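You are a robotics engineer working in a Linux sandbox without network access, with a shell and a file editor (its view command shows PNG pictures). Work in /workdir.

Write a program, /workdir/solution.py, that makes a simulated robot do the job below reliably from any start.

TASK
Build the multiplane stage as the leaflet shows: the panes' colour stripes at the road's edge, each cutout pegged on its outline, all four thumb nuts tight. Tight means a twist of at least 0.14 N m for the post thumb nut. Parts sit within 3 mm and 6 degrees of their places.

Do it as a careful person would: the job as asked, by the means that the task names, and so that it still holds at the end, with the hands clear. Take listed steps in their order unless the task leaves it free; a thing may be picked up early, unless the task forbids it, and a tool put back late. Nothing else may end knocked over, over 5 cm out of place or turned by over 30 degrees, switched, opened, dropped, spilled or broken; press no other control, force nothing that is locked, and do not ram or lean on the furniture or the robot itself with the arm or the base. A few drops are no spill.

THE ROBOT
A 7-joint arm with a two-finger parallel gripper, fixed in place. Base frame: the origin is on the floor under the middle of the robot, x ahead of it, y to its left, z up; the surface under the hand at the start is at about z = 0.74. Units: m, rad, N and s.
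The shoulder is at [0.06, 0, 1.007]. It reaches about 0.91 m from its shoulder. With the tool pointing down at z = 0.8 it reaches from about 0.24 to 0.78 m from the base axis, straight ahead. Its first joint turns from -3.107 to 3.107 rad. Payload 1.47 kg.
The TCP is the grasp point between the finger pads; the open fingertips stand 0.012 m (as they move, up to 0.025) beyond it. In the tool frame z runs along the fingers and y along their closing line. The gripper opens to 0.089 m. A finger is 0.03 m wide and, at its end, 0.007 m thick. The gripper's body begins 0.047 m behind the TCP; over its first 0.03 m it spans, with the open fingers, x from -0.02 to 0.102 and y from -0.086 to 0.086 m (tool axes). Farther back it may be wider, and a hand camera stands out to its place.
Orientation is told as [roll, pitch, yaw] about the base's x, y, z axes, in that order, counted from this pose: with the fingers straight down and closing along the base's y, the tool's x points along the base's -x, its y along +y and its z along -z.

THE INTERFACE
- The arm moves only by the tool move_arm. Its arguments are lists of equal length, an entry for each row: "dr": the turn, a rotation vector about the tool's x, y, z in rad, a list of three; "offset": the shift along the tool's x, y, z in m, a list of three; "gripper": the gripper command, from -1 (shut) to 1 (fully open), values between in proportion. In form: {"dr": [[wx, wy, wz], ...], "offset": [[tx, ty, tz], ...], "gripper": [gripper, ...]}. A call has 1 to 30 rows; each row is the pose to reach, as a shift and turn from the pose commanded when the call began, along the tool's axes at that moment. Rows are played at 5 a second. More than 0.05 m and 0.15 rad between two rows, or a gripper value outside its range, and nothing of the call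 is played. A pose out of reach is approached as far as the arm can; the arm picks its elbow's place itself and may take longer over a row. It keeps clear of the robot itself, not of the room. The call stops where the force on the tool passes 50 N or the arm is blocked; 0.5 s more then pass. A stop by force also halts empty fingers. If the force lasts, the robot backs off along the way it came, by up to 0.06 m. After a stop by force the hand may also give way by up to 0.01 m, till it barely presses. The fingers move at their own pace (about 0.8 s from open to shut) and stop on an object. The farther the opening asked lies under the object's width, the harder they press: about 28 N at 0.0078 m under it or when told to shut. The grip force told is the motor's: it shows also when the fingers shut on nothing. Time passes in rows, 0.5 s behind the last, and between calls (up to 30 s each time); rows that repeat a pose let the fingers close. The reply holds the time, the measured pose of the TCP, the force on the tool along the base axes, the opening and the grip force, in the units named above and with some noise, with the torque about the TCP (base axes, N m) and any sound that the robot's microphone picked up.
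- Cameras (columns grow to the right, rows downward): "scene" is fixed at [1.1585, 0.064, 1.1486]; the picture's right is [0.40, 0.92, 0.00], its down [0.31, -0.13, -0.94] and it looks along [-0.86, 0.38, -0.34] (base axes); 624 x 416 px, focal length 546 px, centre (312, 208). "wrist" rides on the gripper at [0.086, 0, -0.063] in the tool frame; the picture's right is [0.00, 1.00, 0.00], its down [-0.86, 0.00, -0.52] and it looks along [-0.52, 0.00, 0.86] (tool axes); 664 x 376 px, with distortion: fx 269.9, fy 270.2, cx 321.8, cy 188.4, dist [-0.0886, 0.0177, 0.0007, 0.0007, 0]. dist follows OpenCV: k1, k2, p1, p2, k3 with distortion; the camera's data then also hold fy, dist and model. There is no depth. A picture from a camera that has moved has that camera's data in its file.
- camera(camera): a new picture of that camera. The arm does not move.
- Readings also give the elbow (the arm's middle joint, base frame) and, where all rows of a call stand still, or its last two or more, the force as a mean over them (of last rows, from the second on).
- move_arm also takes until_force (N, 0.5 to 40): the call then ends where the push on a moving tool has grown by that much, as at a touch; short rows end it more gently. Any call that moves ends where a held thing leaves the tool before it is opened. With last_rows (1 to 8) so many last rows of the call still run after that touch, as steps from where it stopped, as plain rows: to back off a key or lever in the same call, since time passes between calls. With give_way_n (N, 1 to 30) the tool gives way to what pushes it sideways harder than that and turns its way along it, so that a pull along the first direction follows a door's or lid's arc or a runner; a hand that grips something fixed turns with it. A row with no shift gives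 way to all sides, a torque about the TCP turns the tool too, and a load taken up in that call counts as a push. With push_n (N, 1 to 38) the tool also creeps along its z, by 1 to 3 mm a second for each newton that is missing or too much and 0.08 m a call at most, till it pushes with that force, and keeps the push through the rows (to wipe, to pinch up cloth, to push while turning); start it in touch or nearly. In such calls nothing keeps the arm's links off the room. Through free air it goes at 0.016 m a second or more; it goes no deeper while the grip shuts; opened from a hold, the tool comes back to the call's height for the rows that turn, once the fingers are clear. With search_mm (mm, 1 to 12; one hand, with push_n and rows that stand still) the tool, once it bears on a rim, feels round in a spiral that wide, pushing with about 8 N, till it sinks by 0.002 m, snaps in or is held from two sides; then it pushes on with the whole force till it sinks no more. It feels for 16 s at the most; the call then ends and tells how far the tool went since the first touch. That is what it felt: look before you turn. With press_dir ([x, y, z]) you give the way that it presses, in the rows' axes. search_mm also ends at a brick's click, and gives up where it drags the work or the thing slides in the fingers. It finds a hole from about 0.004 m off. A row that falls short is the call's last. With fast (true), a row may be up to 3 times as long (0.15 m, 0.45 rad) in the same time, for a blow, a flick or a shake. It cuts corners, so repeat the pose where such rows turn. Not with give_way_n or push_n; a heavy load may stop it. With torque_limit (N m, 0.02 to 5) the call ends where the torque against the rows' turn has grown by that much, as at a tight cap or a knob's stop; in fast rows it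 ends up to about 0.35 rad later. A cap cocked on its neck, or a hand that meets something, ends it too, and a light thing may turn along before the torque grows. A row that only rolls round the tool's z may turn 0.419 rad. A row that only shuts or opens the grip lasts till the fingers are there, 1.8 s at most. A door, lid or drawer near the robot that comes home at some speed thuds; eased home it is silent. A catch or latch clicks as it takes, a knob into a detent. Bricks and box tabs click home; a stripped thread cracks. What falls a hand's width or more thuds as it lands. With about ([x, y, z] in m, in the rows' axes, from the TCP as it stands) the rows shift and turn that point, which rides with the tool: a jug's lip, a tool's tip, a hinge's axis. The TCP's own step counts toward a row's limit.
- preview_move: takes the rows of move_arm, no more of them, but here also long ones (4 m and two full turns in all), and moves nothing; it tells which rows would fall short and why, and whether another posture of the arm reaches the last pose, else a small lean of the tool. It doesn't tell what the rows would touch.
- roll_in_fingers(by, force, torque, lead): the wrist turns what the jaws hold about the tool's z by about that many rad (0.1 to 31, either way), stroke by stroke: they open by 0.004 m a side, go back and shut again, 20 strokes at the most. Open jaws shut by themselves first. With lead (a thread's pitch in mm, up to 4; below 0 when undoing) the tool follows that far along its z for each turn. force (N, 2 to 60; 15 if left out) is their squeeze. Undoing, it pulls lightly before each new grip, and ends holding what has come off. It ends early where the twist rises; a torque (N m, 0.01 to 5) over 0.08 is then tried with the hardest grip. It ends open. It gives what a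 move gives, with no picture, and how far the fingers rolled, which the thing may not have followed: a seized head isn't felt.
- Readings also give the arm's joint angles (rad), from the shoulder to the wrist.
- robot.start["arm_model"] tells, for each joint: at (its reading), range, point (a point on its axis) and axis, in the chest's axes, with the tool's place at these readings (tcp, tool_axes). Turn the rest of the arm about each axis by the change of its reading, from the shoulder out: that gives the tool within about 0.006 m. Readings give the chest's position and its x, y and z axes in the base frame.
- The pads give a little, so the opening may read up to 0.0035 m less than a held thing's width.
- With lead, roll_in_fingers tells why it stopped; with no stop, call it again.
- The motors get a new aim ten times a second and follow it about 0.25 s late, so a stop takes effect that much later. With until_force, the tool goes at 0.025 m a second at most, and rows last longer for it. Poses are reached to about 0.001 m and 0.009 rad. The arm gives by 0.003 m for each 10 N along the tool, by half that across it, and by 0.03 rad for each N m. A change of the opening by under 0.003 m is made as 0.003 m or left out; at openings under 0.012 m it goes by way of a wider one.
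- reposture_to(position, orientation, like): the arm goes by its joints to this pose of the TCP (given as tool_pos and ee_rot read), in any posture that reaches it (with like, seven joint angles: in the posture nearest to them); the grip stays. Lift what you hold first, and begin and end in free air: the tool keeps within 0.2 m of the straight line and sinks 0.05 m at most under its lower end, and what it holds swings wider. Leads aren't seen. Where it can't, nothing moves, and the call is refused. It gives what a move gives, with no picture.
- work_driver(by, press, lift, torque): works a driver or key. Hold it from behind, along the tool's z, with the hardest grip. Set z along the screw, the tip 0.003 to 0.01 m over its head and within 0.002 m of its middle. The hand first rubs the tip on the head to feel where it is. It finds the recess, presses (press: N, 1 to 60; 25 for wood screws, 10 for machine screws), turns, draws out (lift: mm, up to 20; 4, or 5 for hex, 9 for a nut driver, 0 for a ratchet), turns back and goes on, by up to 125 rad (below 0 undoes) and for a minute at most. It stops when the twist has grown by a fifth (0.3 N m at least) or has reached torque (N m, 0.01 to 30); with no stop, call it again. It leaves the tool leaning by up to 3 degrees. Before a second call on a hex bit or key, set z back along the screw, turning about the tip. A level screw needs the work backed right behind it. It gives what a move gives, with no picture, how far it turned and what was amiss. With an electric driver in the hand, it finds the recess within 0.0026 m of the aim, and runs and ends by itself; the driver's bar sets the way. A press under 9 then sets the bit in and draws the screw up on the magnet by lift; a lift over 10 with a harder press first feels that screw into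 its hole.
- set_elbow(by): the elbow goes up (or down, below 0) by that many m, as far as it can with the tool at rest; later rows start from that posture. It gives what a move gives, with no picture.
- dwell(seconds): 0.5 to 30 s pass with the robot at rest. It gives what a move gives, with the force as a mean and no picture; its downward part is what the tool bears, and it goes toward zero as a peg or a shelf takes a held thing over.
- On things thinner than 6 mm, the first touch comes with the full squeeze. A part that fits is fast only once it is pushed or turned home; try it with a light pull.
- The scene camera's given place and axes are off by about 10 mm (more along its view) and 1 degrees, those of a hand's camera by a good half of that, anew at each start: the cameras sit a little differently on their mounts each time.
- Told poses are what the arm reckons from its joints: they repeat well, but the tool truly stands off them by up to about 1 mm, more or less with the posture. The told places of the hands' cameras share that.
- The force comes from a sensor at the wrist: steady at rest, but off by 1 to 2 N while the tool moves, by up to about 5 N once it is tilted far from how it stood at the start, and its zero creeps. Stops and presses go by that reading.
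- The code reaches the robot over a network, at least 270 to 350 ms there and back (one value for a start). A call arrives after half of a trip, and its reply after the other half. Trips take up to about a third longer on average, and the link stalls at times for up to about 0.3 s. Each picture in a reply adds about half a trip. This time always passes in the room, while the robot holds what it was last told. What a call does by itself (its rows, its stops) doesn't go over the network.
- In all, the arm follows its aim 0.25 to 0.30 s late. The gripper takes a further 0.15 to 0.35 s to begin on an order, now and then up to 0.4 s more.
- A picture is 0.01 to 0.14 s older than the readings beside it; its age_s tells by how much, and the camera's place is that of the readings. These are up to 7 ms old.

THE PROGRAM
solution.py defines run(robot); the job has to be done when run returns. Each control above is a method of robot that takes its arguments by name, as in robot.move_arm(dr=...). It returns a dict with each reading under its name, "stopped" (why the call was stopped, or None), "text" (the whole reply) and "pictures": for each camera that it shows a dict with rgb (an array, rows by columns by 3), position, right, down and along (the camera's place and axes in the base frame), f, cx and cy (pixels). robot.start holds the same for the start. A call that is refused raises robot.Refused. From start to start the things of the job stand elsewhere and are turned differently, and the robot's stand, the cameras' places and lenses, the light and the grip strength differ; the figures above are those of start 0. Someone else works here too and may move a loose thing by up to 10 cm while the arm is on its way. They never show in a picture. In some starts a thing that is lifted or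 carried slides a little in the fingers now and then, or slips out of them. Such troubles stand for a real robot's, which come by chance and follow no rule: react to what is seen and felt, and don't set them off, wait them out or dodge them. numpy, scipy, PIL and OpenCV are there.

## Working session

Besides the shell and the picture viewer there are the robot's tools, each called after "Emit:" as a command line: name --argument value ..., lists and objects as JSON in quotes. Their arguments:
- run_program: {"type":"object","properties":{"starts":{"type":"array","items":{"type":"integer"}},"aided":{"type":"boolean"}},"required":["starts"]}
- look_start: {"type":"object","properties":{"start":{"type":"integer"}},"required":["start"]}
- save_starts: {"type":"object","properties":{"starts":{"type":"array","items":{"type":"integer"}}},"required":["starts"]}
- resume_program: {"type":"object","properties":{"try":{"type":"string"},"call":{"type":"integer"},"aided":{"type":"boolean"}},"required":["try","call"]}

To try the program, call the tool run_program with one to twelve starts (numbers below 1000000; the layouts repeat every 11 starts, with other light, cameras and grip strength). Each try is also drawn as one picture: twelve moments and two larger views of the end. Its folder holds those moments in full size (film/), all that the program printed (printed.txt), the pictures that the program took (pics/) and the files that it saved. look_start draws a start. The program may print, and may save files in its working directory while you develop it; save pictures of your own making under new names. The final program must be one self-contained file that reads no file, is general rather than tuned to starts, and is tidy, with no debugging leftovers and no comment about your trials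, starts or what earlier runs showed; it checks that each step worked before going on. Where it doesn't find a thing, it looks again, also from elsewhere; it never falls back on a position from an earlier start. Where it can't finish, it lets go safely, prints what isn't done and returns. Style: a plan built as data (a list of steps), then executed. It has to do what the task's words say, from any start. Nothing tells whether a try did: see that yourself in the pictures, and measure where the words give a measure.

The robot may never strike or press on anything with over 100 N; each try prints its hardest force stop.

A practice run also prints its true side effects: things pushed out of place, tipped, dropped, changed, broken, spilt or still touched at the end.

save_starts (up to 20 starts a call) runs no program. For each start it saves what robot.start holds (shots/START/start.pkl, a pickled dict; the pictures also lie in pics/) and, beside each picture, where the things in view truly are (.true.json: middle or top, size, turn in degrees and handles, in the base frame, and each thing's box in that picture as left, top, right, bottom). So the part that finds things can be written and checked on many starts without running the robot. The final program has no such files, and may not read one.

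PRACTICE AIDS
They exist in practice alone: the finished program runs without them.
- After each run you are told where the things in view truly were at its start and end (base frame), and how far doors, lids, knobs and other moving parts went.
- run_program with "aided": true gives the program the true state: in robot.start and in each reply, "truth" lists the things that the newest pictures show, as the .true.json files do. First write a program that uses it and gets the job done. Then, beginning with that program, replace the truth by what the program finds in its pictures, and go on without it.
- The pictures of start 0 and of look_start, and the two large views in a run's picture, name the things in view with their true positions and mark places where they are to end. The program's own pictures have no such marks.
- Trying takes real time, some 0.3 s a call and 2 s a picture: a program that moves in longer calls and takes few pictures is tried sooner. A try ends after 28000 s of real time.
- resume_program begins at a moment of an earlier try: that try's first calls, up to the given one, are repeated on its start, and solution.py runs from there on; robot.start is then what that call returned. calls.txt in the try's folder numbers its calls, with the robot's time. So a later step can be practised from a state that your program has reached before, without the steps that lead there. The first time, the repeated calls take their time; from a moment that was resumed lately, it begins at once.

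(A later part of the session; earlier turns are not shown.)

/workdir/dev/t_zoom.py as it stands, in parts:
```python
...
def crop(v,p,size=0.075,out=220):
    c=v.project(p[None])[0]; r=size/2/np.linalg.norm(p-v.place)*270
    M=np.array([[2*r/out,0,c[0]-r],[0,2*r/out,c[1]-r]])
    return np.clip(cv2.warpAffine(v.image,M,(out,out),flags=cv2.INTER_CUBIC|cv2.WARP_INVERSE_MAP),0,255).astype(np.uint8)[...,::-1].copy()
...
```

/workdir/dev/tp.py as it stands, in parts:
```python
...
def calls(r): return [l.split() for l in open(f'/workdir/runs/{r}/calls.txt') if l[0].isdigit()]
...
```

View /workdir/tmp/ends.png

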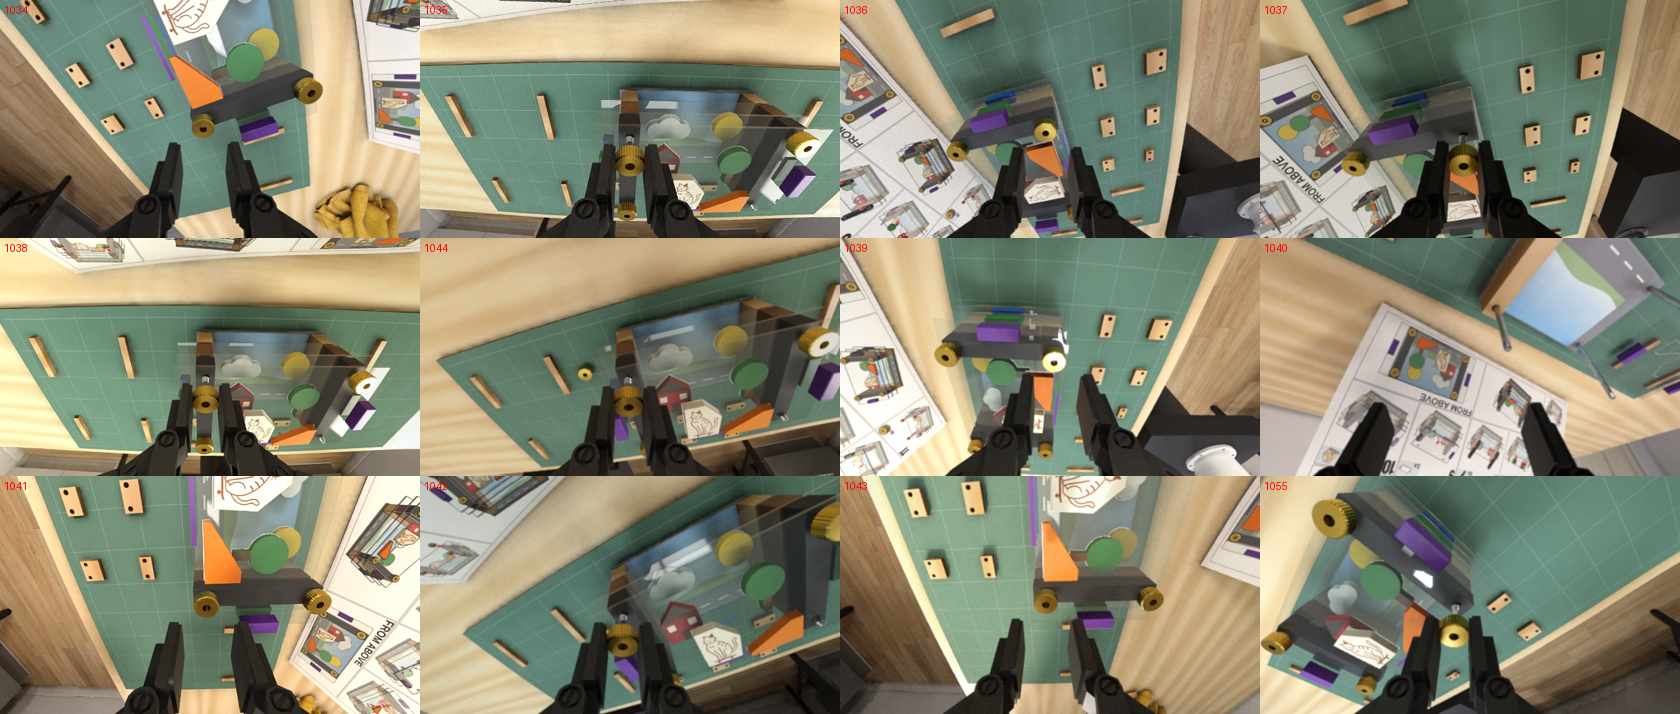

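View /workdir/tmp/f1040.png

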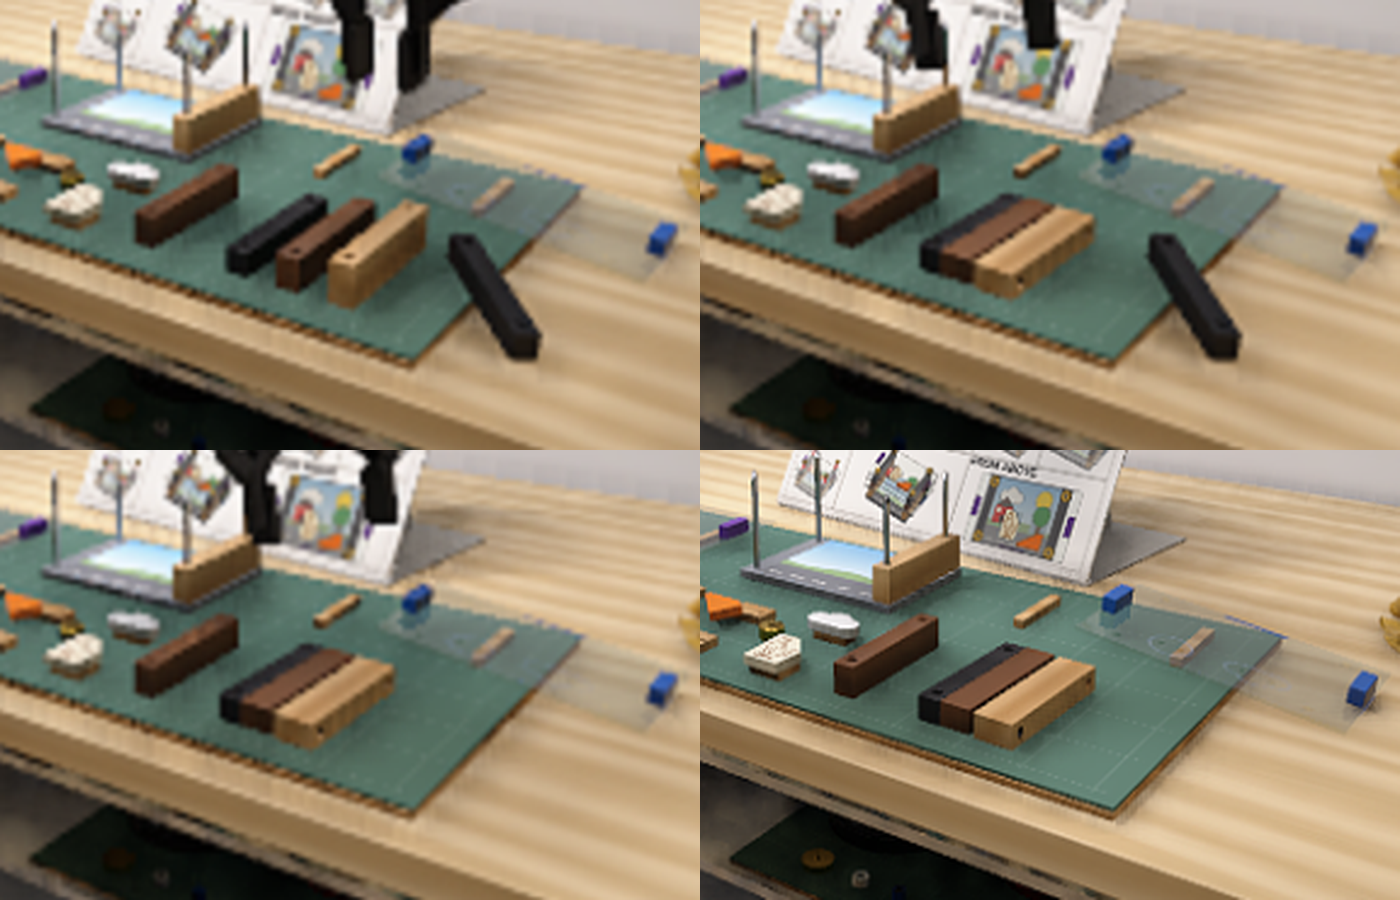

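```bash
cd /workdir; sed -n 1905,1914p solution.py; sed -n 2165,2290p solution.py
```

```text
    aligned = abs(wrap(folds * (yaw_of(T) - yaw_of(seat)))) <= folds * 5 * DEG
    return aligned and np.hypot(x, y) < 2.7 and -3.5 < z < 2.3 and tilt_of(T) < 4 * DEG


def twist_reached(stop):
    """The twist at which the rolling of a nut ended, from the reason given."""
    figure = re.search(r"about ([\d.]+) N m", stop)
    return float(figure[1]) if figure else TWIST * ("rose to the torque" in stop)


        while self.turned < FREE_TURN and self.regrip(tips(2.6 * MM), -SWING):
            self.turned += arm.roll_to(SWING, PITCH, torque_limit=SNUG)
            if arm.reading["stopped"]:
                break
        for _ in range(TWISTS):
            stop = self.twist(tips(1.4 * MM), -1.0, 3)
            if stop and neighbour[2] > deepest:
                x, y, _ = (neighbour - seat[:3, 3]) @ arm.T[:3, :3]
                stop = self.twist(tips(-np.inf), (arm.roll + np.arctan2(y, x) - 0.1 + SWING) % np.pi - SWING, 0.4)
            if twist_reached(stop) >= 1.2 * TIGHT:
                return
            if stop == NO_GRIP:
                break
        arm.set_opening(2 * NUT_RADIUS * MM + 8 * MM)
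        self.lose(nut, "doesn't get tight")

    def check_seat(self, part, seat):
        """Draws the hand away, and counts the part as built in if it is seen in its seat. A second
        view, from another side, shows whether a cutout is all the way down."""
        world, shape, T = self.world, part.shape, self.world.stage @ seat
        self.rise()
        views = [self.arm.look()]
        if shape.kind == "cutout":
            yaw = min(self.open_sides(T[:3, 3]), key=lambda yaw: np.cos(yaw - tool_yaw(self.arm.aim)))
            views.append(self.look_at(T[:3, 3], yaw, 0.2, SLANT))
        views = [self.masked(view, [other for other in world.built if other.seat[2, 3] >= seat[2, 3] - MM]) for view in views]
        fit = sighting(shape, T, views, (1.5 * MM, 1.5 * MM, 2 * MM if len(views) > 1 else 0.7 * MM, 0.01, 0.01, 0.04), (5, 4, 3, 2, 2))
        if fit.merit < DOUBTFUL and fit.score < CLEAR or not is_in_seat(shape, fit.T, T):
            self.lose(part, "isn't seen in its seat")
        self.build_in(part, fit.T, seat)

    def build_in(self, part, T, seat):
        seen = inv(self.world.stage) @ T
        part.seat = flat(*seen[:2, 3], seat[2, 3], yaw_of(seen))
        self.world.move_stage(self.world.stage)

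    def finish(self, part, step):
        """Ends a step whose part was found in its seat: a nut there is never lifted, only tightened."""
        world = self.world
        if part.shape.kind != "nut":
            return self.build_in(part, part.T, seat_of(step))
        grip = choose_grip(world, part, step)[1]
        if not grip:
            raise Trouble("the thumb nut on its post can't be reached")
        self.rise()
        self.arm.width = grip.width + 0.012
        self.travel(raised(grip.tool, 0.03))
        self.follow_stage(self.arm.look())
        seat = world.stage @ seat_of(step)
        self.go(nudged(grip.tool, (*(seat[:2, 3] - part.T[:2, 3]), 0.01)), step=0.01)
        self.screw_down(part, seat, grip.tool[:3, :3])
        self.check_seat(part, seat_of(step))

    def bring(self, part, grip, step):
        """Takes a part to its seat and leaves it there; a nut is tightened."""
        arm = self.arm
        self.take(part, grip)
        seat = self.insert(step)
        if part.shape.kind == "nut":
            part.T, self.held = arm.T @ self.hold, None
            self.screw_down(part, self.world.stage @ seat, (self.world.stage @ seat @ inv(self.grip.holds[0]))[:3, :3])
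        else:
            self.let_go()
        self.check_seat(part, seat)

    # ---- steps

    def install(self, step):
        """Brings a part to its seat, by way of better places and postures if need be."""
        world = self.world
        for fetched in range(FETCHES):
            parts = [part for part in world.loose if part.shape.name == step.part]
            if not parts:
                raise Trouble(f"no {step.part} was found")
            for part in parts:
                if is_in_seat(part.shape, part.T, world.stage @ seat_of(step)):
                    return self.finish(part, step)
            parts = [part for part in parts if world.is_perched(part)] or parts
            (cost, grip), part = min(((choose_grip(world, part, step, limit=12), part) for part in parts), key=lambda choice: choice[0][0])
            if grip and part.pegs_known and (cost < EASY or fetched or not choose_grip(world, part, limit=cost - 4)[1]):
                return self.bring(part, grip, step)
            self.fetch(part)
        raise Trouble(f"the {step.part} can't be taken to its seat")

    def carry_out(self, step):
        """Does a step. After any trouble it frees the hand, takes stock and tries again."""
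        trouble, self.turned = None, 0.0
        for _ in range(ATTEMPTS):
            try:
                if self.held:
                    self.set_aside()
                if trouble and not isinstance(trouble, Rethink):
                    self.rise()
                    self.arm.width = FULL_OPENING
                    self.survey()
                if trouble or len(self.remaining) == len(PLAN):
                    self.clear_the_way()
                self.install(step)
                return self.remaining.pop(0)
            except self.mishaps as new:
                trouble = new
                print(f"At the {step.part}: {trouble}.")
        raise trouble

    def withdraw(self):
        """Sets down what is still held and takes the hand clear."""
        try:
            if self.held:
                self.put_back()
            self.rise()
            self.arm.width = FULL_OPENING
            self.go(drawn_in(raised(self.arm.aim, 0.06)))
        except self.mishaps as trouble:
            print(f"The hand could not be taken clear: {trouble}.")


def run(robot):
    builder = Builder(robot)
    try:
        builder.first_survey()
        for step in PLAN:
            builder.carry_out(step)
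        print("The stage is built and its four nuts are tight.")
    except builder.mishaps as trouble:
        print(f"Stopped, because {trouble}. Not done: {', '.join(step.part for step in builder.remaining)}.")
    builder.withdraw()
```

```bash
cd /workdir; export OMP_NUM_THREADS=1; python - <<'E'
from PIL import Image, ImageDraw
import glob,os,re
runs=sorted(glob.glob('runs/031_*')+glob.glob('runs/032_*'))
W,H=420,238
sheet=Image.new('RGB',(W*4,H*3))
for i,r in enumerate(runs):
    num=lambda f:int(re.match(r'\d+',os.path.basename(f))[0])
    lex=sorted(glob.glob(r+'/pics/*wrist*.png'))
    p=sorted(lex,key=num)
    print(r,'lexical last',os.path.basename(lex[-1]),'numeric last',os.path.basename(p[-1]),'| last call:',open(r+'/calls.txt').read().splitlines()[-1], Image.open(sorted(glob.glob(r+'/film/*'))[-1]).size)
    im=Image.open(p[-1]).convert('RGB').resize((W,H))
    ImageDraw.Draw(im).text((4,4),r[-4:],fill=(255,0,0))
    sheet.paste(im,((i%4)*W,(i//4)*H))
sheet.save('tmp/ends.png')
S=Image.new('RGB',(4*450,3*340))
for i,r in enumerate(runs):
    im=Image.open(sorted(glob.glob(r+'/film/*'))[-1]).convert('RGB'); w,h=im.size
    c=im.crop((int(w*.36),int(h*.42),int(w*.76),int(h*.873))).resize((450,340),Image.LANCZOS)
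    ImageDraw.Draw(c).text((4,4),r[-4:],fill=(255,0,0))
    S.paste(c,((i%4)*450,(i//4)*340))
S.save('tmp/ends_scene.png')
E
```

```text
runs/031_start1034 lexical last 923_wrist.png numeric last 923_wrist.png | last call: 862 1653.1 s move_arm (640, 400)
runs/031_start1035 lexical last 955_wrist.png numeric last 1101_wrist.png | last call: 1038 2153.5 s move_arm (640, 400)
runs/031_start1036 lexical last 971_wrist.png numeric last 971_wrist.png | last call: 908 1869.9 s move_arm (640, 400)
runs/031_start1037 lexical last 888_wrist.png numeric last 1020_wrist.png | last call: 954 1920.8 s move_arm (640, 400)
runs/031_start1038 lexical last 973_wrist.png numeric last 1115_wrist.png | last call: 1049 2145.2 s move_arm (640, 400)
runs/031_start1044 lexical last 962_wrist.png numeric last 1212_wrist.png | last call: 1148 2455.5 s move_arm (640, 400)
runs/032_start1039 lexical last 995_wrist.png numeric last 995_wrist.png | last call: 930 1932.1 s move_arm (640, 400)
runs/032_start1040 lexical last 794_wrist.png numeric last 794_wrist.png | last call: 721 2265.0 s move_arm (640, 400)
runs/032_start1041 lexical last 982_wrist.png numeric last 982_wrist.png | last call: 921 1770.1 s move_arm (640, 400)
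runs/032_start1042 lexical last 988_wrist.png numeric last 1144_wrist.png | last call: 1078 2227.8 s move_arm (640, 400)
runs/032_start1043 lexical last 984_wrist.png numeric last 984_wrist.png | last call: 922 1874.1 s move_arm (640, 400)
runs/032_start1055 lexical last 917_wrist.png numeric last 1104_wrist.png | last call: 1038 2148.8 s move_arm (640, 400)
```

View /workdir/tmp/ends.png

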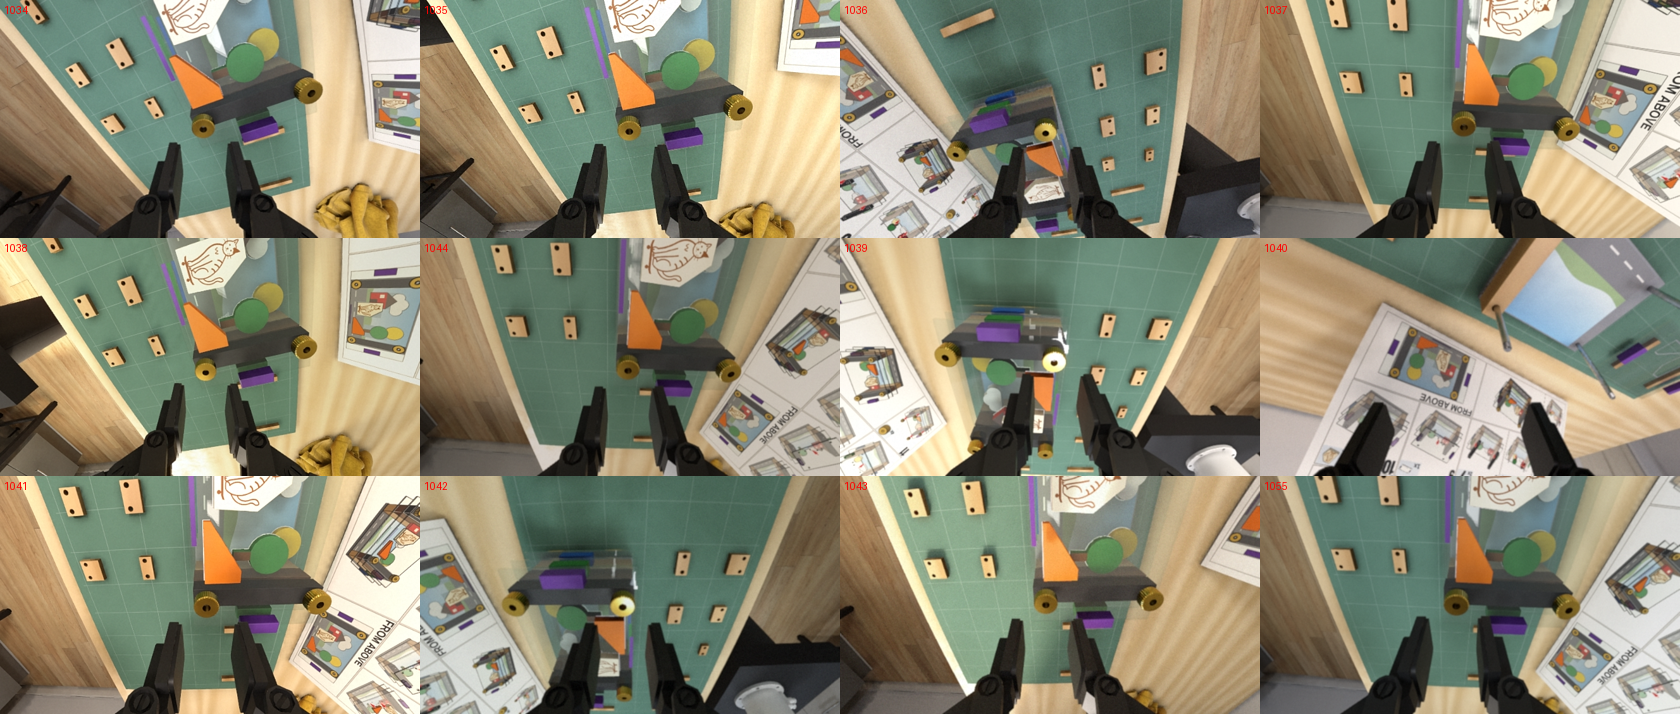

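View /workdir/tmp/ends_scene.png

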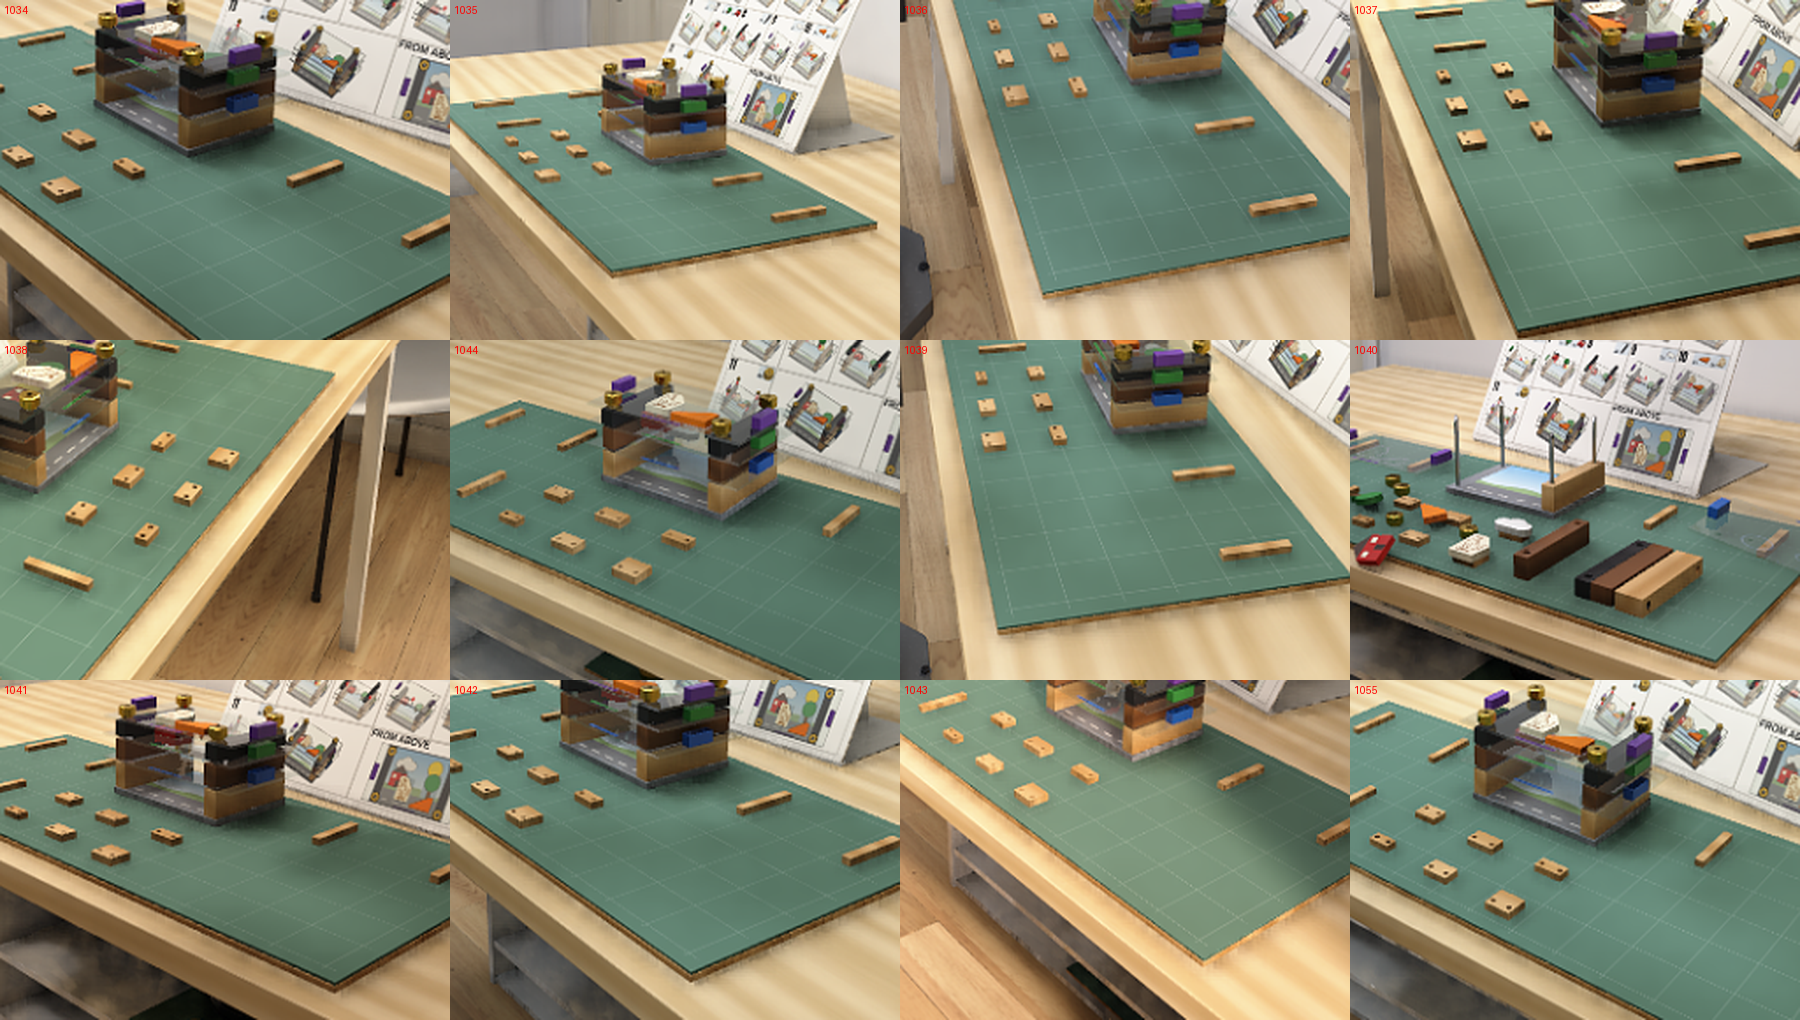

